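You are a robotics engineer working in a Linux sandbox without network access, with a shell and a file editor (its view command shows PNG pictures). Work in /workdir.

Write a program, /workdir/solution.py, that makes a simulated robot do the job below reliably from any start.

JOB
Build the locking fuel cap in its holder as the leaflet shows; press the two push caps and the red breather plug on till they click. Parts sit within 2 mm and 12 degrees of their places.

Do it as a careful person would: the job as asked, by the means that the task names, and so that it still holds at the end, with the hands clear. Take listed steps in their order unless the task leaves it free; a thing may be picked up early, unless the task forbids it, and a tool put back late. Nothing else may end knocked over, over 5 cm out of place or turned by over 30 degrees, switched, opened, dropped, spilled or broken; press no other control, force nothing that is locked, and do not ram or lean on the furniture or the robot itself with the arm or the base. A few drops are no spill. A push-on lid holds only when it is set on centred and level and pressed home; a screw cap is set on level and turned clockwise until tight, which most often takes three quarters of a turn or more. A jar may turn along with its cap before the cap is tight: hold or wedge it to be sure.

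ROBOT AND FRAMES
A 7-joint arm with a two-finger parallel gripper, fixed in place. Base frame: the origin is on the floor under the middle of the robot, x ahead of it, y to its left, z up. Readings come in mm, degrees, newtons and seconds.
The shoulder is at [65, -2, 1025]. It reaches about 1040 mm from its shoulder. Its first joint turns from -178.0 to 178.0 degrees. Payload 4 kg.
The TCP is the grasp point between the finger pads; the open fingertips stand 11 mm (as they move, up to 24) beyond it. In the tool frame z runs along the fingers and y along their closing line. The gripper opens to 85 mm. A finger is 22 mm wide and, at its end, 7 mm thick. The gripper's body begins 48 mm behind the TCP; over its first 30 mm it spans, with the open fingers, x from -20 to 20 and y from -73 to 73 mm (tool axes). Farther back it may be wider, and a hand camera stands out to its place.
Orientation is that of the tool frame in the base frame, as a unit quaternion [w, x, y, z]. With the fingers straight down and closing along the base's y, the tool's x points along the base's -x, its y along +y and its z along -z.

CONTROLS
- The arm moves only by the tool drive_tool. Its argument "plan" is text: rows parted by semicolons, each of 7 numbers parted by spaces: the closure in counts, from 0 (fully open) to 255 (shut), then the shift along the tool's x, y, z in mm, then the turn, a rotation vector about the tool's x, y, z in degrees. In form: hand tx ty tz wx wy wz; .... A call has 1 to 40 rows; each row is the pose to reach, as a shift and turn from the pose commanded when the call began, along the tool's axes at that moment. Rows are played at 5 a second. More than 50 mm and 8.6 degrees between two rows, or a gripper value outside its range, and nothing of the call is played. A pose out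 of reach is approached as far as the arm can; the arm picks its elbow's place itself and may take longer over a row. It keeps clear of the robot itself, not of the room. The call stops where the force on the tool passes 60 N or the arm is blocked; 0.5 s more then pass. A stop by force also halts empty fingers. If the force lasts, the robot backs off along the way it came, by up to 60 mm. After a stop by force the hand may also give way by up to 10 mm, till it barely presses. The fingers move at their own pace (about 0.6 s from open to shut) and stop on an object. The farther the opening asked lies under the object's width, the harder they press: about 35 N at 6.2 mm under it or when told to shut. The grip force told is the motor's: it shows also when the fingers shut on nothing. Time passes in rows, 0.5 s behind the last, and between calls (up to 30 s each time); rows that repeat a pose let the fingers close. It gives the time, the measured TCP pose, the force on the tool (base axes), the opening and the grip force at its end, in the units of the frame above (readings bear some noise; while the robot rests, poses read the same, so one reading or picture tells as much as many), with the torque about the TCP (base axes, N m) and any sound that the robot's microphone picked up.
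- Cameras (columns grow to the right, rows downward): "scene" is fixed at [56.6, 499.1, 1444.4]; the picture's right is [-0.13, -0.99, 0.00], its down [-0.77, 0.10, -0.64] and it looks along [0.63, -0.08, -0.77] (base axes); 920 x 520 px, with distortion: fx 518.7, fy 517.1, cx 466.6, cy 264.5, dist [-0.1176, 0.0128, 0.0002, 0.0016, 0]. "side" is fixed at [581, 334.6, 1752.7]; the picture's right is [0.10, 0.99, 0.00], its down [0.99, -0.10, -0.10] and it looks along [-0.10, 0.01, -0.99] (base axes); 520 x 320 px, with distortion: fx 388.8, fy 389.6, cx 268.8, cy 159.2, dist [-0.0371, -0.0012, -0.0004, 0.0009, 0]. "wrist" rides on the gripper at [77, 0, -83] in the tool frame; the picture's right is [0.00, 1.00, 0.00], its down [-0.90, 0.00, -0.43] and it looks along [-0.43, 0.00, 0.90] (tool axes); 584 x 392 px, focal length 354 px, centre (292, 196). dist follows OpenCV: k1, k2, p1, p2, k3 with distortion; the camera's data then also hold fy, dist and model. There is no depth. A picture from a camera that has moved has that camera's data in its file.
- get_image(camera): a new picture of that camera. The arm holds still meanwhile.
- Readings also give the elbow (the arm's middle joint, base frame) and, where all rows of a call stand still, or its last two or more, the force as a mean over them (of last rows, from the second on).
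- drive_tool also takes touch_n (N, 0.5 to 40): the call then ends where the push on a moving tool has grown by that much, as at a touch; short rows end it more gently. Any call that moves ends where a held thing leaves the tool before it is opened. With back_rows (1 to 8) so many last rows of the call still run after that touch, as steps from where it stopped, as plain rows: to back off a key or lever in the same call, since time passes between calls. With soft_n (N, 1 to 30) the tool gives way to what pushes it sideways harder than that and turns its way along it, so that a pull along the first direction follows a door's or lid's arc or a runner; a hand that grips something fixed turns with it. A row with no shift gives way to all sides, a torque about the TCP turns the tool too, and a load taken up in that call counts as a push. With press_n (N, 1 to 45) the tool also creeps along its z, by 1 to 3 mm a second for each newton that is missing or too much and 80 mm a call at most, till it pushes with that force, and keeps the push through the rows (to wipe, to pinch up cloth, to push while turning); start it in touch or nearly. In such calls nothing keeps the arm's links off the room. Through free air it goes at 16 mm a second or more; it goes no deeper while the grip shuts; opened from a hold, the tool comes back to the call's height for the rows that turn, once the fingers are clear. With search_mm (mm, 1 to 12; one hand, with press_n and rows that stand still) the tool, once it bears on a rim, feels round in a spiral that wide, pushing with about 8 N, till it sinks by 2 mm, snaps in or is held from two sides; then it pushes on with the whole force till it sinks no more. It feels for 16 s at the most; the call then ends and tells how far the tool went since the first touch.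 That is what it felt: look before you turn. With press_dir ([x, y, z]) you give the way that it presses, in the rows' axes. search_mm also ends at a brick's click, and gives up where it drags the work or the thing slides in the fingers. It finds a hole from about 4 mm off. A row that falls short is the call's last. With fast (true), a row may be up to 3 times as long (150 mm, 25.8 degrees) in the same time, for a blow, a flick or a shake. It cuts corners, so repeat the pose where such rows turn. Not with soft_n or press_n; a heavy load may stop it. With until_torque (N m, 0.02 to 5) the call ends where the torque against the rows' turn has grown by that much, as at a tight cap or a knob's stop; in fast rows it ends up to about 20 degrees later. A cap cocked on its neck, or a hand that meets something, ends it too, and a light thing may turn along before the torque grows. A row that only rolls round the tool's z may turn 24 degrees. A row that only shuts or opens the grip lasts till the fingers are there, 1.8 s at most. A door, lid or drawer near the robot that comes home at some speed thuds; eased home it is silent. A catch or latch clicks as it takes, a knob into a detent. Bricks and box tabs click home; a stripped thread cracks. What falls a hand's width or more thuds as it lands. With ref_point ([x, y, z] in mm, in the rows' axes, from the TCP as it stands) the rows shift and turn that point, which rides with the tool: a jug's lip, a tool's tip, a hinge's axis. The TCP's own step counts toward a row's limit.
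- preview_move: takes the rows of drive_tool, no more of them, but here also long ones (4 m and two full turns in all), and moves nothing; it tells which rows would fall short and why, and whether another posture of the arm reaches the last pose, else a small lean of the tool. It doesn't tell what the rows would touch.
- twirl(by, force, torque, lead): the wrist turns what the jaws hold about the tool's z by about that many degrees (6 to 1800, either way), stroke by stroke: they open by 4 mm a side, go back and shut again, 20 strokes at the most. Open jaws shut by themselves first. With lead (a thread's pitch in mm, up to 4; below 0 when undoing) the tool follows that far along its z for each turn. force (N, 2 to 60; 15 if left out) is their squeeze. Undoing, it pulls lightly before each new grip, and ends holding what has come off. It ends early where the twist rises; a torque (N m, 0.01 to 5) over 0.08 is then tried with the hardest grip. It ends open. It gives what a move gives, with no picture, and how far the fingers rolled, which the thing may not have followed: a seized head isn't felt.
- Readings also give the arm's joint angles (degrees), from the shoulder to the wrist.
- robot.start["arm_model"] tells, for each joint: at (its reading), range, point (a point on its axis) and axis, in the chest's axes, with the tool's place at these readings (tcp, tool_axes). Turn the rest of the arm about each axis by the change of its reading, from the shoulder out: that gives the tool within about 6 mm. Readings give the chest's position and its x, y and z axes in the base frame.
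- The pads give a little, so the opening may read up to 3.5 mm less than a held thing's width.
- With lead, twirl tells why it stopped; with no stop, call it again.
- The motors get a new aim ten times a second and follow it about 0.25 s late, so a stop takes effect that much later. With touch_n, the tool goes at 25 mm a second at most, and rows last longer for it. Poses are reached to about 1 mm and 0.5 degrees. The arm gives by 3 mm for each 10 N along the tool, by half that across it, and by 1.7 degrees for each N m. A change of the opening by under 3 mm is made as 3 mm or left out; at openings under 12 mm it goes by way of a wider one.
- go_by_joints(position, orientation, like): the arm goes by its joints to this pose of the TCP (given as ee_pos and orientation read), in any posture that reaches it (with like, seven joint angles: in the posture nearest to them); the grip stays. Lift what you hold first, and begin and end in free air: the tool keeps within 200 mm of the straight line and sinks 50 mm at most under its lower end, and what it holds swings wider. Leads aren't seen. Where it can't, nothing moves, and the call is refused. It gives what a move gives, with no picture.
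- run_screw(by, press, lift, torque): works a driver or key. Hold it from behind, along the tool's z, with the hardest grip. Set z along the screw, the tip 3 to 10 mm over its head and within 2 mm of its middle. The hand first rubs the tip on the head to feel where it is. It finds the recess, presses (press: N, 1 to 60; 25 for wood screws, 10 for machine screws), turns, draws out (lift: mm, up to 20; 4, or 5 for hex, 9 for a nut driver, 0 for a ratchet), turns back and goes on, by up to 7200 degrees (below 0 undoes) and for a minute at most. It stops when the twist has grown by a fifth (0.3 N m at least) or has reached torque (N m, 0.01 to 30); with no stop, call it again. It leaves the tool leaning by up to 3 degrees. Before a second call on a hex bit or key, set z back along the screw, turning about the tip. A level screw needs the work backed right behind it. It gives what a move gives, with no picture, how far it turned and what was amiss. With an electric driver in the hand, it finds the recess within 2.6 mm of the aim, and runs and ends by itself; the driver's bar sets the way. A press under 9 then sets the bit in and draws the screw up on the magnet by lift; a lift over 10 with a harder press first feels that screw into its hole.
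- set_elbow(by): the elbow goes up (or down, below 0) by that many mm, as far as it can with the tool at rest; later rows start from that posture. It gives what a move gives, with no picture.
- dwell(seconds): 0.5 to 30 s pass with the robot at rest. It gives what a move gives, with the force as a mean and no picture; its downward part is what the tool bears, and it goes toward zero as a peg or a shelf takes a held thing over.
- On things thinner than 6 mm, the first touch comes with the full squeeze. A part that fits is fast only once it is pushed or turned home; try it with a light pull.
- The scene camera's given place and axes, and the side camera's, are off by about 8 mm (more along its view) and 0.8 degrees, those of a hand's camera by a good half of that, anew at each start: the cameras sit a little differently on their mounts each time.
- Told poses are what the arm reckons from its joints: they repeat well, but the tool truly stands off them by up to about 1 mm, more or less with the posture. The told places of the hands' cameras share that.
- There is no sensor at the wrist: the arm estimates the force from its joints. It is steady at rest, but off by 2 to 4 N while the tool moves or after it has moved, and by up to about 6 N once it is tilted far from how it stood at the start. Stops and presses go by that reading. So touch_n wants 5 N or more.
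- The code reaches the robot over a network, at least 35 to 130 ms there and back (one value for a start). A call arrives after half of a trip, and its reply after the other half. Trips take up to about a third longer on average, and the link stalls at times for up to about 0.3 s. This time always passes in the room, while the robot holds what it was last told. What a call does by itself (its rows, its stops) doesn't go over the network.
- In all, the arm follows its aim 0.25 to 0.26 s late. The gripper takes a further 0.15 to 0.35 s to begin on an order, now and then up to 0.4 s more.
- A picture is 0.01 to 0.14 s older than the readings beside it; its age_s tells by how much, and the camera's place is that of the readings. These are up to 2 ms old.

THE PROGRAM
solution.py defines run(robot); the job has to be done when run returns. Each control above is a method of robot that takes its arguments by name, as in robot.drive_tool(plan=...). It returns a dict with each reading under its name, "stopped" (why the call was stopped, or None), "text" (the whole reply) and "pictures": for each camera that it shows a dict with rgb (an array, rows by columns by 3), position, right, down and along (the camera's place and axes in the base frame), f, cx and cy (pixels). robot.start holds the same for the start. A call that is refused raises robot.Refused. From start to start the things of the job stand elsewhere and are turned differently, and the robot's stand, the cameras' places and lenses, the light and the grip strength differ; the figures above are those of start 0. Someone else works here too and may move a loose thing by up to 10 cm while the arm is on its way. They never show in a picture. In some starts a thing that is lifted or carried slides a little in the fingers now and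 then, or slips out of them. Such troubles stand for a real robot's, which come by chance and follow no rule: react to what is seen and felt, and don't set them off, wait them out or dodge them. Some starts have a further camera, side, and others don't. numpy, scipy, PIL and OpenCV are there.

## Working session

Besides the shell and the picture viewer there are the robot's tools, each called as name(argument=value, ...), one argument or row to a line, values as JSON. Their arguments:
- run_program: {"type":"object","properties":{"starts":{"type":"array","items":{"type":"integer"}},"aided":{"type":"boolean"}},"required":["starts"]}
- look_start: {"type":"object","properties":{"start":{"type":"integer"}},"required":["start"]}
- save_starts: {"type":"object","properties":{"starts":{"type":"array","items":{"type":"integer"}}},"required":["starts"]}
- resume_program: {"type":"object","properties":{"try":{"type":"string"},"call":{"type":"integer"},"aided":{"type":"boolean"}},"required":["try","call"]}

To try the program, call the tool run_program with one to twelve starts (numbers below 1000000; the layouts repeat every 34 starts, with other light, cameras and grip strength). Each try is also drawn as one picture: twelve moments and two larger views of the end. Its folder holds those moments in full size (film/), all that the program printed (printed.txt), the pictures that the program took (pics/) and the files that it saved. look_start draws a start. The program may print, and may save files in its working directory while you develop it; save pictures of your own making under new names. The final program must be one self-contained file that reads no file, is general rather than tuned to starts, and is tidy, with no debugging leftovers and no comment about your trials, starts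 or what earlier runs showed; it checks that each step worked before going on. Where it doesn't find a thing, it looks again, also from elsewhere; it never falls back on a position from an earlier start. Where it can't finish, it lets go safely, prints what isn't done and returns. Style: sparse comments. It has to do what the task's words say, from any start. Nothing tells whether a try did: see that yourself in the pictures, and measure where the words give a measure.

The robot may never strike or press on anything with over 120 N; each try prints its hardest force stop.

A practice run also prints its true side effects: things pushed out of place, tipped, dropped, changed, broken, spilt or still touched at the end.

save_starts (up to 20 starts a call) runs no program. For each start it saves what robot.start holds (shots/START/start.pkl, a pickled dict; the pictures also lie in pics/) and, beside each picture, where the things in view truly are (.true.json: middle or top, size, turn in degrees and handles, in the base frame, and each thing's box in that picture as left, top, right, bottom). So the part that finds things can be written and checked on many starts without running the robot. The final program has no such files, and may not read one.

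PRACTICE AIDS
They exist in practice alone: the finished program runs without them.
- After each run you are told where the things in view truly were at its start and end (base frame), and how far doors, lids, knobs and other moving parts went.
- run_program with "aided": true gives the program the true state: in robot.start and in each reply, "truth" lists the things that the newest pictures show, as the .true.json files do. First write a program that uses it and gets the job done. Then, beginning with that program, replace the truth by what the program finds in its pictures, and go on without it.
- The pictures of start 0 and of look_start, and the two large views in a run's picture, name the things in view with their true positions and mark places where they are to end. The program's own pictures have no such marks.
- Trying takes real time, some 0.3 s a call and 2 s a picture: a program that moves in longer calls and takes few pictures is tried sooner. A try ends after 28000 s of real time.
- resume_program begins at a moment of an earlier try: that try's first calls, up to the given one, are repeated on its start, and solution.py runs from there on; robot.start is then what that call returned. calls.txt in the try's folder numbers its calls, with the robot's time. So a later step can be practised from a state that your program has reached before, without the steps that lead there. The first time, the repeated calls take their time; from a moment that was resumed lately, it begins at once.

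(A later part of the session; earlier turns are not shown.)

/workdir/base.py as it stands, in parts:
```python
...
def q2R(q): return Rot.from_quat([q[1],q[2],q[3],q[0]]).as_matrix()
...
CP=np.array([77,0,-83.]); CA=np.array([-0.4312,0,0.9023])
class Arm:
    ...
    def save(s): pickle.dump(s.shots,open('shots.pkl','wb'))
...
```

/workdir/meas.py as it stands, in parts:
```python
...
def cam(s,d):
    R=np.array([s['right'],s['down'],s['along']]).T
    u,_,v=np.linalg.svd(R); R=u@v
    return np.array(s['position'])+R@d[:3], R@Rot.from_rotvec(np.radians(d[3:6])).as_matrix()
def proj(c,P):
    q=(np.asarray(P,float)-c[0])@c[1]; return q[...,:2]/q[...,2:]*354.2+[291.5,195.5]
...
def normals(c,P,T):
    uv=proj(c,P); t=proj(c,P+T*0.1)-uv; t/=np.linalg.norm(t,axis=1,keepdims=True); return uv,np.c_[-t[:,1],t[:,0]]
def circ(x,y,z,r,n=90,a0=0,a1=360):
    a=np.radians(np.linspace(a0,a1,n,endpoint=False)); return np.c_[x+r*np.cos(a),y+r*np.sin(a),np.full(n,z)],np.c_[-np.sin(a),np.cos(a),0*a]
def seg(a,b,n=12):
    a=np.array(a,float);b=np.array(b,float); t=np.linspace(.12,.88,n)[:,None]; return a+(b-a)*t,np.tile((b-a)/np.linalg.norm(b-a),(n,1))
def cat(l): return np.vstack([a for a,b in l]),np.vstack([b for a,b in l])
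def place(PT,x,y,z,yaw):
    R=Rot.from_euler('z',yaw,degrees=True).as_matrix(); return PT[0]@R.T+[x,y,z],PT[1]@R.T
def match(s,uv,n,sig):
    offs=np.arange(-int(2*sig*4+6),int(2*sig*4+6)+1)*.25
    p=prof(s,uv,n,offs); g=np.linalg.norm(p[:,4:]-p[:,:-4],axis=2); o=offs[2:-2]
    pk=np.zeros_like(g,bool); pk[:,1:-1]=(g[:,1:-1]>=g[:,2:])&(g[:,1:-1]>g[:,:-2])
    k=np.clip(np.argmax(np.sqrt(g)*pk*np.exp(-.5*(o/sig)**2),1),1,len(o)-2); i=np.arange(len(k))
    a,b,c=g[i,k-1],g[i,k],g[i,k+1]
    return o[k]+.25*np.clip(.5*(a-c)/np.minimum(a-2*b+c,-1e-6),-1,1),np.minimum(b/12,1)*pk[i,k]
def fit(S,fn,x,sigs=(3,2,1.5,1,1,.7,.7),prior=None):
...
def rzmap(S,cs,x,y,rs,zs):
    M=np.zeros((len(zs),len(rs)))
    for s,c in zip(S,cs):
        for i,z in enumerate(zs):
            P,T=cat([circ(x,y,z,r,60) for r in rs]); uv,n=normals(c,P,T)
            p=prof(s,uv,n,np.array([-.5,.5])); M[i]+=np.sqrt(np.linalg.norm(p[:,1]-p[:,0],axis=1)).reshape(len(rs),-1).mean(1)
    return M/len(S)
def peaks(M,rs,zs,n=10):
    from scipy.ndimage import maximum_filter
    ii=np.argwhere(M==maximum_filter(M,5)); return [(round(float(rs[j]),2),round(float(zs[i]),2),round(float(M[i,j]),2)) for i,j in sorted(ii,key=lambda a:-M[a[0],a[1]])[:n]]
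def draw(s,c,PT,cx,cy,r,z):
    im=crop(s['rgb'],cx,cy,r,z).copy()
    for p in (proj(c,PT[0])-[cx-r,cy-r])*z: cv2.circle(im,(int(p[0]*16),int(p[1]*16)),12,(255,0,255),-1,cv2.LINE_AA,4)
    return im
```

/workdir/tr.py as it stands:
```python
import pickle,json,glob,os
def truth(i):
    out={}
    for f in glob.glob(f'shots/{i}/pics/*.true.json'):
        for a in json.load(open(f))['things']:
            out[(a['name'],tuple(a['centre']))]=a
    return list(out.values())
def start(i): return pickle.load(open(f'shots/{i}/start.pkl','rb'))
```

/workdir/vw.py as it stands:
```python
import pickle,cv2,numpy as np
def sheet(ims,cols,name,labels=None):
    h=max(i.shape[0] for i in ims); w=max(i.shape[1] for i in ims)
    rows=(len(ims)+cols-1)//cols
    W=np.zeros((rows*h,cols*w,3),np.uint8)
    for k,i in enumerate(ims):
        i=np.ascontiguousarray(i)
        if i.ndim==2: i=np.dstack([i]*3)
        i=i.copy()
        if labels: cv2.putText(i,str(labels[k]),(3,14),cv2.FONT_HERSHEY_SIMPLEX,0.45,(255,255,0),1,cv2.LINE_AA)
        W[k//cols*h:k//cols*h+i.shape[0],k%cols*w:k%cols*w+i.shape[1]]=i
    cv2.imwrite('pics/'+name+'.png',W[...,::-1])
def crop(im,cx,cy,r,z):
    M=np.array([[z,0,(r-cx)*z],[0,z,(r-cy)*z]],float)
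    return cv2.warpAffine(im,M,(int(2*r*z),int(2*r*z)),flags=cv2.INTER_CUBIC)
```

run_program(
  starts=[0],
  aided=true,
)

```text
start 0: the program ran to its end; ended at 210 s after 184 calls; force stops 1, the hardest at 75 N; side effects: none; picture: runs/005_start0/film.png
truly, at the start (base frame, mm): fuel cap barrel middle [412.0, 339.0, 755.0], turned -75.0 degrees; seal spring middle [364.0, 548.0, 763.0], turned -58.0 degrees; seal plate middle [415.0, 466.0, 761.0], turned -58.0 degrees; rubber gasket middle [282.0, 497.0, 762.0], turned -58.0 degrees; latch body middle [503.0, 573.0, 749.0], turned 21.0 degrees; drive cam middle [602.0, 267.0, 745.0], turned -11.0 degrees; brass latch middle [717.0, 197.0, 757.0], turned -50.0 degrees; brass latch middle [748.0, 148.0, 757.0], turned -64.0 degrees; latch cover middle [748.0, 249.0, 761.0], turned -48.0 degrees; push cap middle [491.0, 318.0, 745.0], turned 162.0 degrees; push cap middle [486.0, 269.0, 745.0], turned 7.0 degrees; breather plug middle [571.0, 458.0, 746.0], turned 97.0 degrees; ring board middle [348.0, 481.0, 751.0], turned -58.0 degrees
truly, at the end (base frame, mm): fuel cap barrel middle [412.0, 339.0, 755.0], turned -75.0 degrees; seal spring middle [356.0, 559.0, 763.0], turned -58.0 degrees; seal plate middle [407.0, 476.0, 761.0], turned -54.0 degrees; rubber gasket middle [275.0, 508.0, 762.0], turned -61.0 degrees; latch body middle [503.0, 573.0, 749.0], turned 21.0 degrees; drive cam middle [602.0, 267.0, 745.0], turned -11.0 degrees; brass latch middle [717.0, 197.0, 757.0], turned -50.0 degrees; brass latch middle [748.0, 148.0, 757.0], turned -64.0 degrees; latch cover middle [748.0, 249.0, 761.0], turned -48.0 degrees; push cap middle [491.0, 318.0, 745.0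], turned 162.0 degrees; push cap middle [486.0, 269.0, 745.0], turned 7.0 degrees; breather plug middle [571.0, 458.0, 746.0], turned 97.0 degrees; fuel cap shell middle [557.0, 359.0, 771.0], turned -41.0 degrees; ring board middle [341.0, 493.0, 751.0], turned -58.0 degrees; latch board middle [733.0, 175.0, 751.0], turned -58.0 degrees
([1.1, -0.4, -0.6], [-0.14, 0.21, -0.15])
([0.06, -0.32, -0.13], [-0.29, 0.09, 0.25])
([-0.25, -0.03, -0.56], [0.16, 0.14, -0.12])
([-0.35, 0.17, 0.02], [0.07, -0.09, 0.02])
([-0.23, -0.01, 0.29], [0.14, -0.08, 0.02])
([0.36, 0.35, -0.13], [-0.01, 0.0, 0.03])
([0.19, -0.04, -0.46], [0.09, 0.08, -0.13])
([2.95, -8.0, 8.46], [1.77, -2.45, -6.73])
([-6.62, -10.59, 7.2], [1.84, -2.59, -6.68])
([3.18, -4.09, 7.0], [1.78, -2.69, -6.84])
([-1.66, -7.0, 6.84], [1.72, -2.64, -6.76])
([1.4, -3.38, 6.08], [2.01, -2.61, -6.63])
([-14.5, 2.2, -0.1], [1.89, -2.75, -6.9])
hold ([-14.0, 2.0, -0.3], [1.73, -2.79, -6.84])
hold ([-14.0, 1.9, -0.3], [1.73, -2.79, -6.84])
(0.3, 0, 0) ([-14.3, 2.0, -0.3], [1.88, -2.75, -6.83]) 30.5 [-0.4, -0.2, -0.4]
(0.3, 0, 0) ([-14.6, 2.0, -0.3], [1.73, -2.79, -6.84]) 31.3 [-0.5, -0.3, -0.4]
(0, -0.5, 0) ([-14.6, 2.5, -0.3], [1.73, -2.79, -6.84]) 32.1 [-0.4, -0.3, -0.3]
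(0, 0, -1) ([-14.6, 2.5, 0.7], [1.73, -2.79, -6.84]) 32.9 [-0.4, -0.2, -0.3]
(-2, 0, 0) ([-13.4, 2.4, 0.3], [1.88, -2.75, -6.83]) 33.7 [-0.6, -0.5, -0.2]
(0, 0, -10) ([-13.0, 2.4, -0.5], [1.78, -2.69, -6.84]) 34.5 [0.0, 0.2, -0.2]
(0, 0, -10) ([-13.2, 2.2, 0.0], [1.63, -2.74, -6.9]) 35.3 [-0.1, 0.7, 0.2]
(5, 5, 0) ([-12.8, 2.3, 0.4], [1.63, -2.74, -6.84]) 36.1 [-0.8, 0.4, -0.2]
(0, 0, 20) ([-13.1, 1.6, 1.0], [1.83, -2.85, -6.83]) 36.9 [-0.4, 0.9, -0.6]
(0, 0, 0) ([-13.3, 1.3, 0.5], [1.73, -2.79, -6.84]) 37.7 [-0.5, 0.8, -0.5]
0 85.1 0.0 40.1
40 72.5 0.0 42.3
80 58.4 0.0 44.1
120 45.3 0.1 46.0
160 32.4 0.0 48.0
190 21.2 0.1 49.9
215 13.1 0.2 51.8
235 6.4 0.1 53.5
255 0.0 28.2 55.4
230 8.1 0.0 57.1
200 17.9 0.0 59.0
100 52.0 0.1 61.2
0 84.9 0.1 63.1
STOP stopped in row 8: the arm was blocked (hand on something outside); the commanded pose is now the measured one
STOP stopped in row 7: the force on the tool passed its limit at 75 N (the readings are from after the stop); the commanded pose is now the measured one
([3.31, 18.02, -48.66], [3.92, 1.5, -20.1])
([-66.8, -55.7, -68.8], [4.44, 1.36, -19.88])
```

```bash
cd /workdir; cat > m4.py <<'E'
from meas import *
S1=pickle.load(open('runs/004_start0/shots.pkl','rb'))[1:10]
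S2=pickle.load(open('runs/005_start0/shots.pkl','rb'))
for s in S2[:11]: print([ (t['centre'],t['yaw']) for t in s['truth'] if 'shell' in t['name']],s['p'],s['q'])
S=S1+S2[:6]
names='dx dy dz rx ry rz x y yaw ro ri zr c0 c1 zc t0 t1 zt py pz pr bx by bz br'.split()
k=1.085
x0=[-4.28,-5.35,25.55-.085*141,-.04,.22,-.32,557.3,359.1,-45,39.17*k,35.6*k,757.6,16.02*k,18.15*k,767.8,6.33*k,8.98*k,774.2,12.95*k,794,1.3,47.23*k,32.08*k,751.9,4.2]
def geo(x):
    g=dict(zip(names,x))
    l=[circ(0,0,g['zr'],g['ro']),circ(0,0,g['zr'],g['ri']),circ(0,0,g['zc'],g['c0'],60),circ(0,0,g['zc'],g['c1'],60)]
    for a in (0,180): l+=[circ(0,0,g['zt'],g['t0'],14,a+25,a+160),circ(0,0,g['zt'],g['t1'],18,a+20,a+165)]
    for s in (1,-1):
        l.append(circ(0,s*g['py'],g['pz'],g['pr'],16))
        for t in (1,-1): l.append(circ(t*g['bx'],s*g['by'],g['bz'],g['br'],18))
    return place(cat(l),g['x'],g['y'],0,g['yaw'])
x,e=fit(S,lambda x,k:(cam(S[k],x[:6]),geo(x)),x0,sigs=(4,3,2,1.5,1,1,.7,.7))
print({n:round(float(v),2) for n,v in zip(names,x)},e)
np.save('cal0.npy',x[:6])
cs=[]
for k,s in enumerate(S):
    def fn(y,_): 
        P,T=geo(x); return cam(s,x[:6]),(P+y,T)
    y,e=fit([s],fn,[0,0,0.],sigs=(1.5,1,.7)); print(s['tag'],y,round(e,2)); c=cam(s,x[:6]); cs.append((c[0]-y,c[1]))
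rs=np.arange(1,48,.1); zs=np.arange(744,780,.25)
M=rzmap(S,cs,x[6],x[7],rs,zs); print(peaks(M,rs,zs,20))
pickle.dump(cs,open('cs0.pkl','wb'))
F=[s for s in S2 if 'fing' in s['tag']]
sheet([s['rgb'][190:] for s in F[:9]],3,'a',[s['w'] for s in F])
E
python3 m4.py
```

```text
[([557.0, 359.0, 771.0], -45.0)] [573.8 331.9 992.1] [24.1, 47.9, 9.0, 48.4, -30.6, 90.9, 105.8]
[([557.0, 359.0, 771.0], -45.0)] [613.8 363.7 915.2] [32.7, 56.7, 13.9, 40.4, -21.8, 85.5, 99.2]
[([557.0, 359.0, 771.0], -45.0)] [532.  449.5 912.6] [52.6, 55.1, 27.0, 45.7, -22.0, 82.8, 46.5]
[([557.0, 359.0, 771.0], -45.0)] [557.3 359.3 849.7] [51.8, 54.1, 36.1, 64.5, -30.6, 70.2, 12.7]
[([557.0, 359.0, 771.0], -45.0)] [528.7 342.8 832.1] [63.4, 42.1, 39.4, 105.3, -61.4, 25.2, 45.9]
[([557.0, 359.0, 771.0], -45.0)] [600.6 286.6 944.2] [60.2, 52.4, 67.0, 69.3, -45.2, 76.0, -10.9]
[([557.0, 359.0, 771.0], -45.0)] [565.2 380.8 847. ] [44.3, 80.1, 47.9, 2.6, -32.9, 116.2, 34.9]
[([557.0, 359.0, 771.0], -45.0)] [581.2 307.1 852.1] [48.9, 51.2, 38.0, 71.6, -32.7, 64.3, 106.3]
[([557.0, 359.0, 771.0], -45.0)] [531.  393.6 851.9] [58.3, 52.6, 39.1, 69.1, -33.1, 65.8, 96.2]
[([557.0, 359.0, 771.0], -45.0)] [546.1 352.  874.3] [48.6, 46.8, 25.1, 71.0, -20.2, 63.2, 150.8]
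[([557.0, 359.0, 771.0], -45.0)] [527.4 366.9 833.4] [85.1, 58.1, 53.8, 89.8, -13.1, 36.7, 109.0]
{'dx': -4.71, 'dy': -6.05, 'dz': 8.23, 'rx': -0.08, 'ry': 0.17, 'rz': -0.19, 'x': 557.33, 'y': 359.03, 'yaw': -45.05, 'ro': 44.04, 'ri': 40.09, 'zr': 756.87, 'c0': 18.04, 'c1': 20.41, 'zc': 767.28, 't0': 7.11, 't1': 10.1, 'zt': 774.01, 'py': 14.52, 'pz': 794.41, 'pr': 1.33, 'bx': 52.96, 'by': 35.99, 'bz': 750.97, 'br': 4.25} 0.2883886896869892
shell -58 25 [-0.013 -0.074  0.115] 0.16
shell -58 0 [-0.193  0.06  -0.018] 0.19
shell -58 -20 [-0.166  0.117  0.314] 0.22
shell 0 0 [0.013 0.182 0.004] 0.18
shell 0 -20 [-0.198  0.274  0.412] 0.21
shell -140 0 [-0.065  0.09  -0.093] 0.18
shell -140 -20 [0.119 0.185 0.003] 0.22
shell -200 -20 [-0.141  0.266 -0.062] 0.2
shell -200 25 [-0.058 -0.288 -0.028] 0.18
shell [ 0.05  -0.509 -0.128] 0.23
shell [-0.079 -0.118 -0.063] 0.22
shell [ 0.09  -0.3   -0.377] 0.24
shell [ 0.006 -0.143 -0.194] 0.17
shell [ 0.003  0.01  -0.23 ] 0.17
shell [ 0.265 -0.118 -0.405] 0.22
[(44.1, 756.75, 7.59), (18.0, 767.25, 7.11), (7.1, 774.0, 6.77), (10.1, 774.0, 6.5), (36.3, 760.5, 6.19), (40.1, 757.0, 5.86), (39.1, 761.0, 5.73), (20.4, 767.5, 5.32), (21.6, 766.25, 5.31), (36.0, 754.0, 5.23), (37.5, 752.0, 4.87), (36.6, 751.75, 4.86), (38.4, 748.75, 4.79), (38.3, 746.5, 4.79), (34.6, 763.0, 4.66), (21.6, 754.5, 4.58), (22.2, 759.75, 4.51), (17.0, 762.75, 4.33), (35.0, 766.75, 4.32), (17.4, 760.75, 4.3)]
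```

View /workdir/pics/a.png

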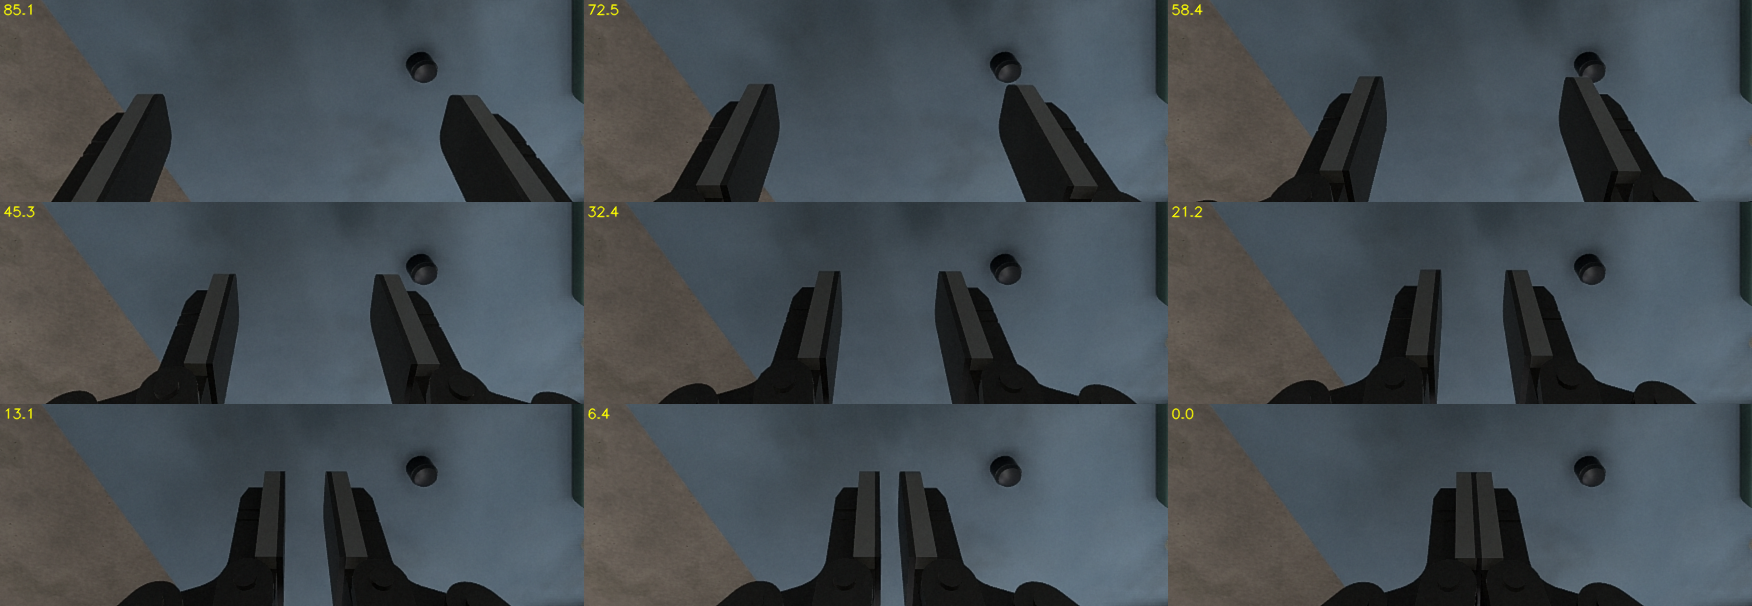

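```bash
cd /workdir; cat > m5.py <<'E'
from meas import *
from base import CP
S2=pickle.load(open('runs/005_start0/shots.pkl','rb')); d=np.load('cal0.npy')
F=[s for s in S2 if 'fing' in s['tag']]
for s in F[:3]:
    c=cam(s,np.zeros(6)); print(s['R'].T@(c[0]-s['p']),(s['R'].T@c[1]).ravel())
a=np.radians(25.55); RC=np.array([[0,1,0],[-np.cos(a),0,-np.sin(a)],[-np.sin(a),0,np.cos(a)]]).T
n=dict(position=[77,0,-83.],right=RC[:,0],down=RC[:,1],along=RC[:,2]); c=cam(n,d)
ims=[]
for s in (F[0],F[3],F[6]):
    # rectified on the plane x=11 (tool frame), and on the inner face
    Y,Z=np.meshgrid(np.arange(-5,35,.1)+s['w']/2,np.arange(30,-25,-.1)); uv=proj(c,np.dstack([0*Y+11,Y,Z])).astype(np.float32)
    im=cv2.remap(np.uint8(np.clip(s['rgb']*2.2,0,255)),uv[...,0],uv[...,1],cv2.INTER_CUBIC)
    for k in range(0,40,5): cv2.line(im,(k*10,0),(k*10,8),(255,255,0))
    for k in range(0,55,5): cv2.putText(im,str(30-k),(0,k*10+4),0,.35,(255,255,0)); cv2.line(im,(20,k*10),(30,k*10),(255,255,0))
    ims.append(im)
s=F[0]
X,Z=np.meshgrid(np.arange(20,-20,-.1),np.arange(30,-25,-.1)); uv=proj(c,np.dstack([X,0*X+s['w']/2,Z])).astype(np.float32)
im=cv2.remap(np.uint8(np.clip(s['rgb']*2.2,0,255)),uv[...,0],uv[...,1],cv2.INTER_CUBIC)
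for k in range(0,40,5): cv2.line(im,(k*10,0),(k*10,8),(255,255,0))
ims.append(im)
sheet(ims,4,'a')
for s in F:
    w=s['w']/2; t0=11+13*(1-(max(w-4,0)/38.5)**2.5)
    def fn(x,k):
        l=[]
        for sg in (1,-1):
            y=x[0]+sg*(w+x[1]); l+=[seg([9,y+sg*.5,x[2]],[9,y+sg*6,x[2]],8)]
            if w>2: l+=[seg([-11,y,x[2]-8],[-11,y,x[2]-25],12)]
        return c,cat(l)
    x,e=fit([s],fn,[0,0,t0],sigs=(6,4,2,1,1)); print(s['w'],x,round(e,2))
E
python3 m5.py
```

```text
[ 75.995   0.234 -83.598] [ 0.001 -0.902 -0.431  1.     0.001 -0.     0.001 -0.431  0.902]
[ 75.994   0.229 -83.498] [ 0.001 -0.902 -0.431  1.     0.001 -0.     0.001 -0.431  0.902]
[ 75.994   0.229 -83.498] [ 0.001 -0.902 -0.431  1.     0.001 -0.     0.001 -0.431  0.902]
85.1 [ 0.214  0.605 11.36 ] 0.05
72.5 [ 0.234  0.341 16.155] 0.12
58.4 [ 0.23   0.303 20.112] 0.1
45.3 [ 0.225  0.276 22.557] 0.06
32.4 [ 0.223  0.159 24.219] 0.09
21.2 [ 0.227  0.193 24.957] 0.09
13.1 [ 0.223  0.199 25.291] 0.09
6.4 [ 0.457 -0.076 25.246] 0.1
0.0 [-17590.573  18476.935     24.974] 0.0
8.1 [ 0.338 -0.085 25.297] 0.09
17.9 [ 0.239  0.176 25.13 ] 0.12
52.0 [ 0.223  0.32  21.4  ] 0.06
84.9 [ 0.223  0.576 11.484] 0.08
```

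View /workdir/pics/a.png

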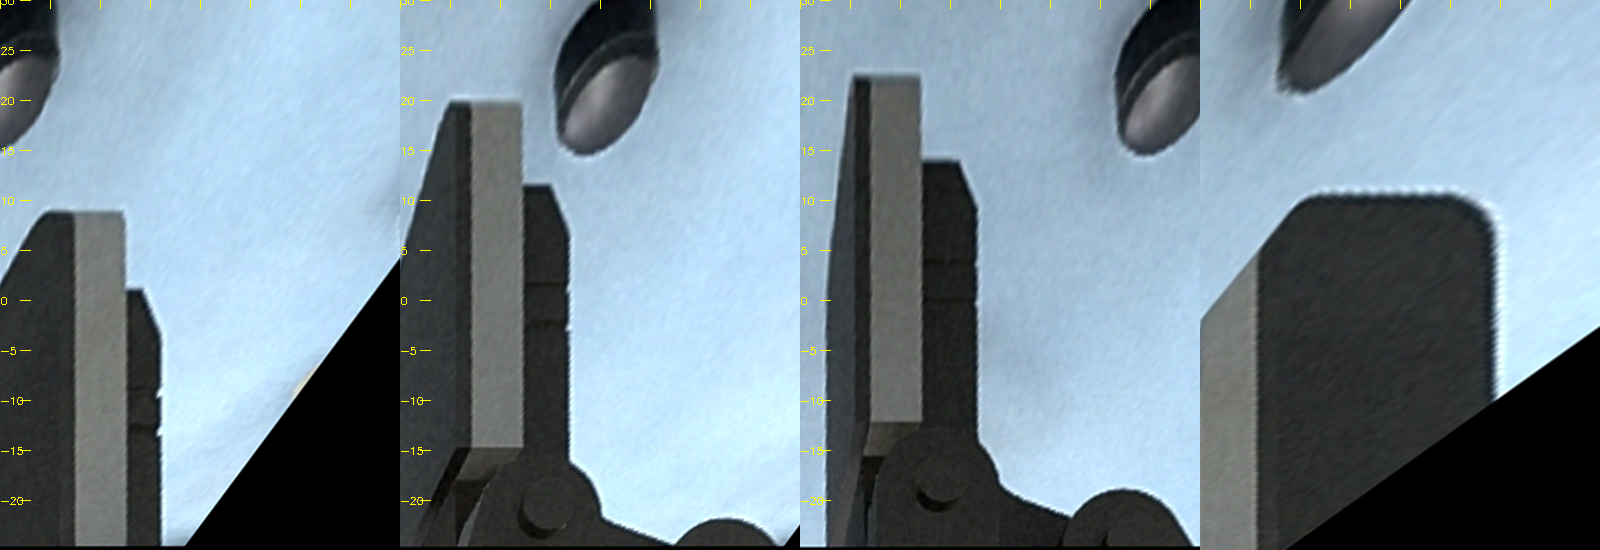

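```bash
cd /workdir; python3 - <<'E'
from tr import *
from base import *
np.set_printoptions(suppress=True,precision=3,linewidth=200)
for i in range(0,8):
    s=start(i); c=s['pictures']['wrist']; R=q2R(s['orientation']); print(R.T@(c['position']-np.array(s['ee_pos'])),R.T@c['along'],R.T@c['right'])
S2=pickle.load(open('runs/005_start0/shots.pkl','rb'))
A=np.array([np.r_[s['R'].T@(s['position']-s['p']),s['R'].T@s['along'],s['R'].T@s['right']] for s in S2]); print(A.mean(0).round(4).tolist(),A.std(0))
E
sed -i 's/position=\[77,0,-83.\]/position=[76,0.1,-83.5]/' m5.py; python3 m5.py
cat > m6.py <<'E'
from meas import *
S1=pickle.load(open('runs/004_start0/shots.pkl','rb')); S2=pickle.load(open('runs/005_start0/shots.pkl','rb')); d=np.load('cal0.npy')
def views(n): 
    V=[s for s in S1 if s['tag'].startswith(n)]+[s for s in S2 if s['tag']==n]
    return V,[cam(s,d) for s in V]
C={'fuel cap barrel':[412,339,755],'latch body':[503,573,749],'drive cam':[602,267,745],'brass latch':[717,197,757],'latch cover':[748,249,761],'push cap':[491,318,745],'breather plug':[571,458,746],'seal spring':[364,548,763],'seal plate':[415,466,761],'rubber gasket':[282,497,762]}
if __name__=='__main__':
    ims=[]
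    for n,r in [('fuel cap barrel',48),('latch body',62),('brass latch',40),('breather plug',28),('latch cover',62)]:
        V,cs=views(n)
        for s,c in list(zip(V,cs))[3:]:
            u=proj(c,C[n]); ims.append(np.uint8(np.clip(crop(s['rgb'],*u,r,150/r)[::-1,::-1]*1.5,0,255)))
    sheet(ims,5,'a')
E
python3 m6.py
```

```text
[ 76.   -0.1 -83.4] [-0.431 -0.002  0.902] [-0.     1.     0.002]
[ 76.2   0.  -83.3] [-0.43   0.002  0.903] [ 0.001  1.    -0.002]
[ 74.26   -0.152 -79.552] [-0.43  -0.002  0.903] [-0.003  1.     0.001]
[ 76.     -0.052 -83.4  ] [-0.432  0.     0.902] [ 0.  1. -0.]
[ 76.1     0.166 -83.2  ] [-0.43  -0.001  0.903] [0.001 1.    0.002]
[ 76.034  -0.248 -83.252] [-0.431  0.     0.903] [-0.  1. -0.]
[ 76.   -0.1 -83.4] [-0.431 -0.002  0.902] [-0.002  1.     0.002]
[ 75.9  -0.2 -83.6] [-0.43  -0.     0.903] [-0.001  1.     0.   ]
[75.9932, -0.0826, -83.3903, -0.432, 0.0003, 0.9019, 0.0006, 1.0, -0.0] [0.179 0.4   0.194 0.001 0.003 0.    0.002 0.    0.002]
[ 75.995   0.234 -83.598] [ 0.001 -0.902 -0.431  1.     0.001 -0.     0.001 -0.431  0.902]
[ 75.994   0.229 -83.498] [ 0.001 -0.902 -0.431  1.     0.001 -0.     0.001 -0.431  0.902]
[ 75.994   0.229 -83.498] [ 0.001 -0.902 -0.431  1.     0.001 -0.     0.001 -0.431  0.902]
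85.1 [0.269 0.121 9.659] 0.05
72.5 [ 0.265 -0.066 14.386] 0.12
58.4 [ 0.274 -0.027 18.284] 0.1
45.3 [ 0.27   0.018 20.694] 0.08
32.4 [ 0.278 -0.028 22.331] 0.08
21.2 [ 0.276  0.075 23.058] 0.08
13.1 [ 0.055  0.339 23.391] 0.08
6.4 [ 0.495 -0.105 23.342] 0.1
0.0 [-139.832  323.292   22.962] 0.0
8.1 [ 0.377 -0.132 23.392] 0.08
17.9 [ 0.28   0.077 23.231] 0.11
52.0 [ 0.282  0.046 19.554] 0.06
84.9 [0.267 0.081 9.778] 0.07
```

View /workdir/pics/a.png

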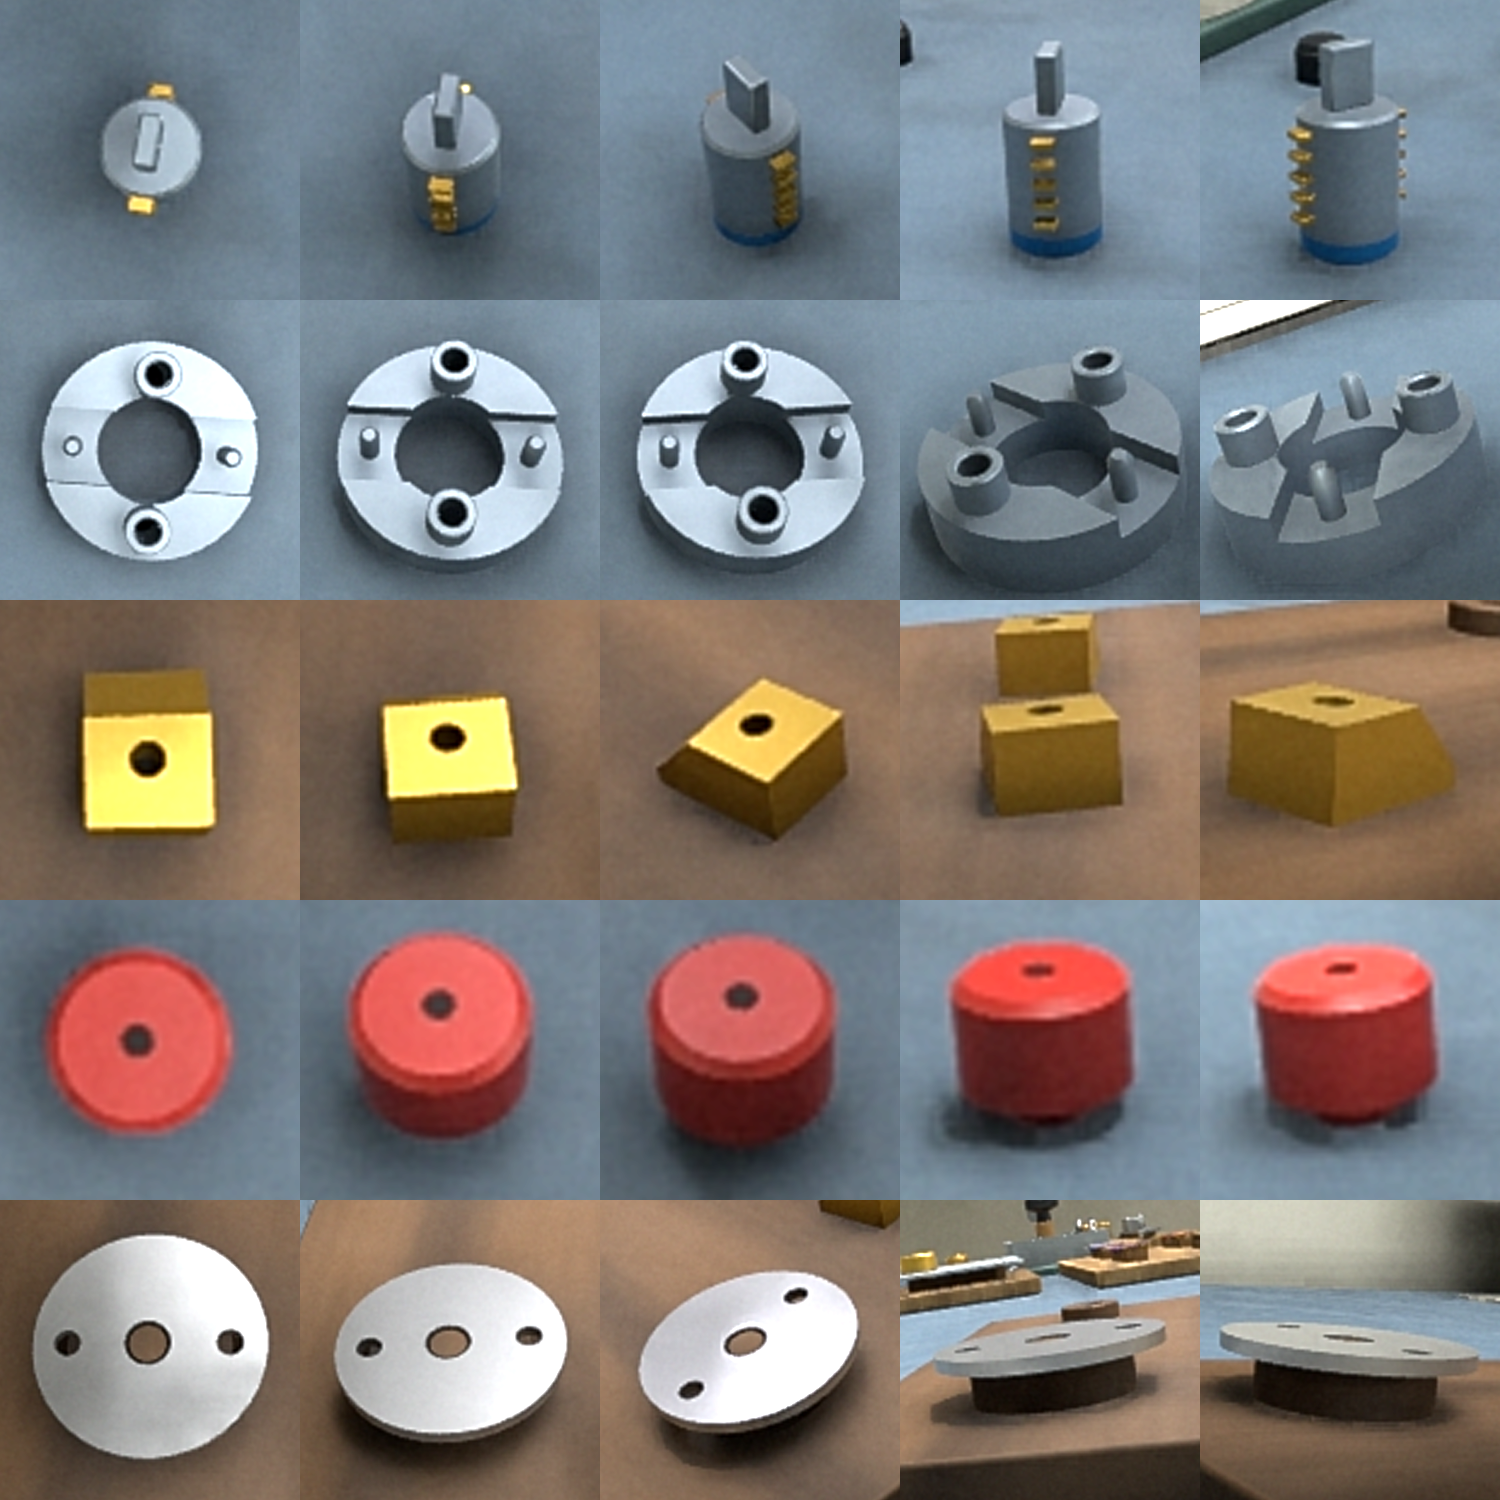

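```bash
cd /workdir; mkdir -p src; cat > src/a_head.py <<'E'
"""Builds the locking fuel cap in its holder.

Parts are found and measured by fitting edge models to pictures of the hand camera, which is
calibrated on the holder. Lengths are in mm, angles in degrees, poses are 4 x 4 matrices.
"""
import cv2
import numpy as np
from scipy.spatial.transform import Rotation

X, Y, Z = np.eye(3)


def pose(at=(0, 0, 0), turn=(0, 0, 0)):
    T = np.eye(4)
    T[:3, :3] = cv2.Rodrigues(np.radians(np.asarray(turn, float)))[0]
    T[:3, 3] = at
    return T


def shift(x=0.0, y=0.0, z=0.0):
    return pose((x, y, z))


def spin(axis, angle):
    return pose(turn=axis * angle)


def inv(T):
    out = np.eye(4)
    out[:3, :3] = T[:3, :3].T
    out[:3, 3] = -T[:3, :3].T @ T[:3, 3]
    return out


def apply(T, points):
    return np.asarray(points, float) @ T[:3, :3].T + T[:3, 3]


def turn_of(T):
    return Rotation.from_matrix(T[:3, :3]).as_rotvec(degrees=True)


def yaw_of(T):
    return np.degrees(np.arctan2(T[1, 0] - T[0, 1], T[0, 0] + T[1, 1]))


def heading(v):
    return np.degrees(np.arctan2(v[1], v[0]))


def norm(v):
    return np.linalg.norm(v, axis=-1)


def wrap(angle, period=360.0):
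    return (angle + period / 2) % period - period / 2


def angle_between(a, b):
    return np.degrees(np.arccos(np.clip(a @ b / (norm(a) * norm(b)), -1, 1)))


def moved(T, by):
    out = T.copy()
    out[:3, 3] += by
    return out


def placed(T, at):
    out = T.copy()
    out[:3, 3] = at
    return out


E
cat > src/b_shape.py <<'E'
class Shape:
    """A solid of cones and blocks, added or cut in order, with the edges that a picture can show."""

    def __init__(self, step=1.0):
        self.step = step
        self.solids, self.walls, self.lines = [], [], []

    def ring(self, r, z, at=(0, 0)):
        a = np.linspace(0, 2 * np.pi, max(12, int(2 * np.pi * r / self.step)), endpoint=False)
        c, s = np.cos(a), np.sin(a)
        self.lines.append(np.c_[at[0] + r * c, at[1] + r * s, z + 0 * a, -s, c, 0 * a])
        return self

    def line(self, a, b):
        a, b = np.array(a, float), np.array(b, float)
        n = max(2, int(norm(b - a) / self.step))
        t = (np.arange(n)[:, None] + 0.5) / n
        self.lines.append(np.c_[a + (b - a) * t, np.tile((b - a) / norm(b - a), (n, 1))])
        return self

    def cone(self, r, z0, z1, at=(0, 0), top=None, cut=False, rims=(0, 1)):
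        top = r if top is None else top
        slope = (top - r) / (z1 - z0)

        def holds(p):
            z = p[..., 2]
            inside = (p[..., 0] - at[0]) ** 2 + (p[..., 1] - at[1]) ** 2 < (r + slope * (z - z0)) ** 2
            return inside & (z >= z0) & (z <= z1)
        self.solids.append((holds, cut))
        for k in rims:
            self.ring((r, top)[k], (z0, z1)[k], at)
        n = round(np.hypot(z1 - z0, top - r) / self.step)
        if not cut and n:
            self.walls += [(*at, z0 + h, r + slope * h, slope) for h in (np.arange(n) + 0.5) / n * (z1 - z0)]
        return self

    def prism(self, outline, y0, y1, cut=False, edges=True):
        """The convex outline, (x, z) counter-clockwise, drawn out along y."""
        sides = list(zip(outline, outline[1:] + outline[:1]))

        def holds(p):
            inside = (p[..., 1] >= y0) & (p[..., 1] <= y1)
            for a, b in sides:
                inside &= (b[0] - a[0]) * (p[..., 2] - a[1]) >= (b[1] - a[1]) * (p[..., 0] - a[0])
            return inside
        self.solids.append((holds, cut))
        for a, b in sides if edges else ():
            self.line((a[0], y0, a[1]), (a[0], y1, a[1]))
            for y in (y0, y1):
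                self.line((a[0], y, a[1]), (b[0], y, b[1]))
        return self

    def block(self, xs, ys, zs, **how):
        return self.prism([(xs[0], zs[0]), (xs[1], zs[0]), (xs[1], zs[1]), (xs[0], zs[1])], *ys, **how)

    def holds(self, points):
        inside = np.zeros(points.shape[:-1], bool)
        for holds, cut in self.solids:
            inside = inside & ~holds(points) if cut else inside | holds(points)
        return inside

    def finish(self):
        """Keeps the lines that are real creases, and samples the solid on a grid for quick sight tests."""
        lines = np.vstack(self.lines)
        u = np.cross(lines[:, 3:], [0.31, 0.17, 0.93])
        u /= norm(u)[:, None]
        a = np.linspace(0, 2 * np.pi, 48, endpoint=False)[:, None, None]
        share = self.holds(lines[:, :3] + 0.15 * (np.cos(a) * u + np.sin(a) * np.cross(lines[:, 3:], u))).mean(0)
        self.low, self.high = lines[:, :3].min(0) - 1, lines[:, :3].max(0) + 1
        lines = lines[(abs(share - 0.5) > 0.06) & (abs(share - 0.5) < 0.45)]
        self.lines = lines[np.sort(np.unique(lines[:, :3].round(1), axis=0, return_index=True)[1])]
        self.walls = np.array(self.walls).reshape(-1, 5)
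        return self

    def hides(self, points, eye):
        """Whether the solid stands between the points and the eye, both in its own frame."""
        way = eye - points
        way = np.where(abs(way) < 1e-6, 1e-6, way) / norm(way)[:, None]
        a, b = (self.low - points) / way, (self.high - points) / way
        near, far = np.maximum(np.minimum(a, b).max(1), 0.6), np.maximum(a, b).min(1)
        hidden = far > near
        if hidden.any():
            t = near[hidden, None] + (far - near)[hidden, None] * np.linspace(0, 1, 30) ** 1.5
            hidden[hidden] = self.holds(points[hidden, None] + way[hidden, None] * t[..., None]).any(1)
        return hidden

    def edges(self, eye):
        """Points and directions of the creases and outlines that show from the eye."""
        x, y, z, r, slope = self.walls.T
        c = (r + slope * (eye[2] - z)) / np.maximum(np.hypot(eye[0] - x, eye[1] - y), 1e-6)
        found = [self.lines]
        for side in (-1, 1):
            a = np.arctan2(eye[1] - y, eye[0] - x) + side * np.arccos(np.clip(c, -1, 1))
            out = np.c_[np.cos(a), np.sin(a), 0 * a]
            rim = np.c_[x, y, z] + out * r[:, None]
            real = (abs(c) < 1) & self.holds(rim - 0.1 * out) & ~self.holds(rim + 0.1 * out)
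            found.append(np.c_[rim, out * slope[:, None] + Z][real])
        found = np.vstack(found)
        return found[~self.hides(found[:, :3], eye)]


E
cat > m7.py <<'E'
from m6 import *
exec(open('src/a_head.py').read()+open('src/b_shape.py').read())
import sys
def barrel(g):
    s=Shape(.7).cone(g['r'],0,g['h']).block((-g['tx'],g['tx']),(-g['ty'],g['ty']),(g['h'],g['H']))
    for k in range(5): s.block((-g['wx'],g['wx']),(-g['wy'],g['wy']),(g['w0']+k*g['wp'],g['w0']+k*g['wp']+1))
    return s
def body(g):
    s=Shape().cone(g['r'],0,g['h']).cone(g['b'],0,g['h'],cut=True).block((-22,22),(-g['c'],g['c']),(g['f'],g['h']),cut=True).ring(g['r'],g['f']).ring(g['b'],g['f'])
    for k in (1,-1): s.cone(g['br'],g['h'],g['H'],(0,k*g['by'])).cone(g['hr'],0,g['H'],(0,k*g['by']),cut=True).cone(g['pr'],g['f'],g['ph']-1,(k*g['px'],0),rims=(0,)).cone(g['pr'],g['ph']-1,g['ph'],(k*g['px'],0),top=g['pt'],rims=(1,))
    return s
def cam_(g): return Shape(.7).cone(g['r'],0,g['h']).block((-g['sx'],g['sx']),(-g['sy'],g['sy']),(0,g['h']),cut=True)
def latch(g): return Shape(.7).prism([(g['x0'],0),(g['x1'],0),(g['x1'],g['n']),(g['x2'],g['h']),(g['x0'],g['h'])],-g['w'],g['w']).cone(g['r'],0,g['h'],cut=True)
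def cover(g):
    s=Shape().cone(g['r'],0,g['h']).cone(g['c'],0,g['h'],cut=True)
    for k in (1,-1): s.cone(g['hr'],0,g['h'],(0,k*g['y']),cut=True)
    return s
def plug(g): return Shape(.7).cone(g['s'],0,g['z0']).cone(g['r'],g['z0'],g['z1']).cone(g['r'],g['z1'],g['h'],top=g['t']).cone(g['o'],4,g['h'],cut=True)
def cap(g): return Shape(.7).cone(g['r'],0,g['z1']).cone(g['r'],g['z1'],g['z2'],top=g['r2']).cone(g['r2'],g['z2'],g['z3'],top=3.5,rims=()).cone(3.5,g['z3'],g['h'],top=1,rims=())
def ring(g): return Shape(1.5).cone(g['r'],0,g['h']).cone(g['i'],0,g['h'],cut=True)
J={'fuel cap barrel':(barrel,dict(r=6.75,h=20,tx=3.75,ty=1.5,H=30,wx=9.2,wy=1.5,w0=5,wp=3),740,-75,8),
'latch body':(body,dict(r=21,h=12,b=10.3,c=7.5,f=9,br=4.3,H=18,by=14.5,hr=2.5,pr=1.75,ph=16,px=15,pt=1.2),740,21,8),
'drive cam':(cam_,dict(r=6.5,h=10,sx=4.1,sy=1.85),740,-11,8),
'brass latch':(latch,dict(x0=-7.5,x1=12.5,x2=5,n=2,h=10,w=7,r=2),752,-50,8),
'latch cover':(cover,dict(r=21,h=2,c=4,hr=2.4,y=14.5),760,-48,6),
'breather plug':(plug,dict(s=3.7,z0=2,r=7,z1=11,h=12,t=6,o=1.2),740,0,8),
'push cap':(cap,dict(r=5.8,z1=6,z2=7,r2=5.2,z3=8.7,h=9.5),740,0,8),
'seal spring':(ring,dict(r=24.5,h=6,i=22.3),760,0,3),'seal plate':(ring,dict(r=30,h=2,i=22.3),760,0,3),'rubber gasket':(ring,dict(r=29,h=5,i=22.3),760,0,3)}
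ims=[]
for n,(mk,g,z,yaw,nv) in J.items():
    V,cs=views(n); V=V[:nv]; cs=cs[:nv]; ks=list(g)
    x=np.r_[C[n][0],C[n][1],z,yaw,[g[k] for k in ks],np.zeros(3*nv)].astype(float)
    if n=='brass latch': x[:2]-=2.5*np.array([np.cos(np.radians(yaw)),np.sin(np.radians(yaw))])
    x0=x.copy(); ng=4+len(ks); pr=np.r_[5,5,.05,20,[2]*len(ks),[.08]*3*nv]
    for it,sig in enumerate((4,3,2,1.5,1,1,.7,.7)):
        sh=mk(dict(zip(ks,x[4:ng]))).finish(); T=pose(x[:3],Z*x[3]); A=[];B=[];W=[]
        alts=[]
        for j in range(4,ng):
            y=x.copy(); y[j]+=.01; alts.append(mk(dict(zip(ks,y[4:ng]))).finish())
        for k,(s,c) in enumerate(zip(V,cs)):
            c=(c[0]+x[ng+3*k:ng+3*k+3],c[1]); eye=apply(inv(T),c[0]); E=sh.edges(eye); P=apply(T,E[:,:3]); uv,nn=normals(c,P,E[:,3:]@T[:3,:3].T); o,w=match(s,uv,nn,sig)
            Jm=np.zeros((len(P),len(x)))
            for j in range(4):
                y=x.copy(); y[j]+=.01; Jm[:,j]=((proj(c,apply(pose(y[:3],Z*y[3]),E[:,:3]))-uv)*nn).sum(1)/.01
            Jm[:,ng+3*k:ng+3*k+3]=-Jm[:,:3]
            if it>1:
              from scipy.spatial import cKDTree
              for j,al in enumerate(alts):
                E2=al.edges(eye); dd,ii=cKDTree(E2[:,:3]).query(E[:,:3]); Jm[:,4+j]=((proj(c,apply(T,E2[ii,:3]))-uv)*nn).sum(1)/.01*(dd<.06)
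            A.append(Jm);B.append(o);W.append(w)
        A=np.vstack(A);B=np.concatenate(B);W=np.concatenate(W); dx=np.zeros(len(x))
        for _ in range(6):
            w=W**2/(1+((B-A@dx)/(sig/2.5))**2); dx=np.linalg.solve(A.T@(A*w[:,None])+np.diag(1/pr**2),A.T@(w*B)+(x0-x)/pr**2)
        x+=dx
    print(n,x[:4],{k:round(float(v),2) for k,v in zip(ks,x[4:ng])},np.median(abs(B)).round(2))
    for k in (0,min(6,nv-1)):
        c=(cs[k][0]+x[ng+3*k:ng+3*k+3],cs[k][1]); E=sh.edges(apply(inv(T),c[0])); u=proj(c,C[n]); r=max(26,norm(sh.high-sh.low)*1.05); ims.append(draw(V[k],c,(apply(T,E[:,:3]),0),*u,r,170/r))
sheet(ims,5,'a')
E
time python3 m7.py
```

```text
fuel cap barrel [411.539 339.177 740.019 -74.567] {'r': 6.87, 'h': 20.66, 'tx': 3.5, 'ty': 1.22, 'H': 29.92, 'wx': 8.74, 'wy': 1.33, 'w0': 5.34, 'wp': 2.99} 0.41
latch body [502.854 573.304 740.041  21.476] {'r': 21.09, 'h': 11.16, 'b': 10.25, 'c': 7.37, 'f': 7.22, 'br': 4.13, 'H': 17.48, 'by': 14.65, 'hr': 2.46, 'pr': 1.86, 'ph': 15.15, 'px': 15.02, 'pt': 1.13} 0.18
drive cam [601.884 266.489 740.013 -11.777] {'r': 6.76, 'h': 10.5, 'sx': 3.53, 'sy': 1.64} 2.0
brass latch [716.021 198.936 752.084 -50.25 ] {'x0': -7.76, 'x1': 12.22, 'x2': 5.04, 'n': 1.96, 'h': 10.22, 'w': 7.05, 'r': 1.98} 0.23
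latch cover [748.441 248.829 760.069 -48.048] {'r': 21.1, 'h': 2.75, 'c': 4.12, 'hr': 2.3, 'y': 14.6} 0.17
breather plug [571.585 457.996 740.004   0.002] {'s': 2.27, 'z0': 3.2, 'r': 6.94, 'z1': 11.24, 'h': 12.37, 't': 6.02, 'o': 1.22} 0.17
push cap [491.47  317.555 740.035  -0.004] {'r': 5.88, 'z1': 6.92, 'z2': 8.97, 'r2': 4.99, 'z3': 9.28, 'h': 10.07} 0.25
seal spring [364.169 547.268 760.023   0.002] {'r': 24.07, 'h': 5.07, 'i': 22.31} 0.23
seal plate [414.547 465.649 760.035  -0.   ] {'r': 29.97, 'h': 2.5, 'i': 22.41} 0.27
rubber gasket [282.366 496.732 760.019   0.   ] {'r': 29.09, 'h': 4.27, 'i': 22.11} 0.23
real	0m10.591s
user	0m12.029s
sys	0m0.338s
```

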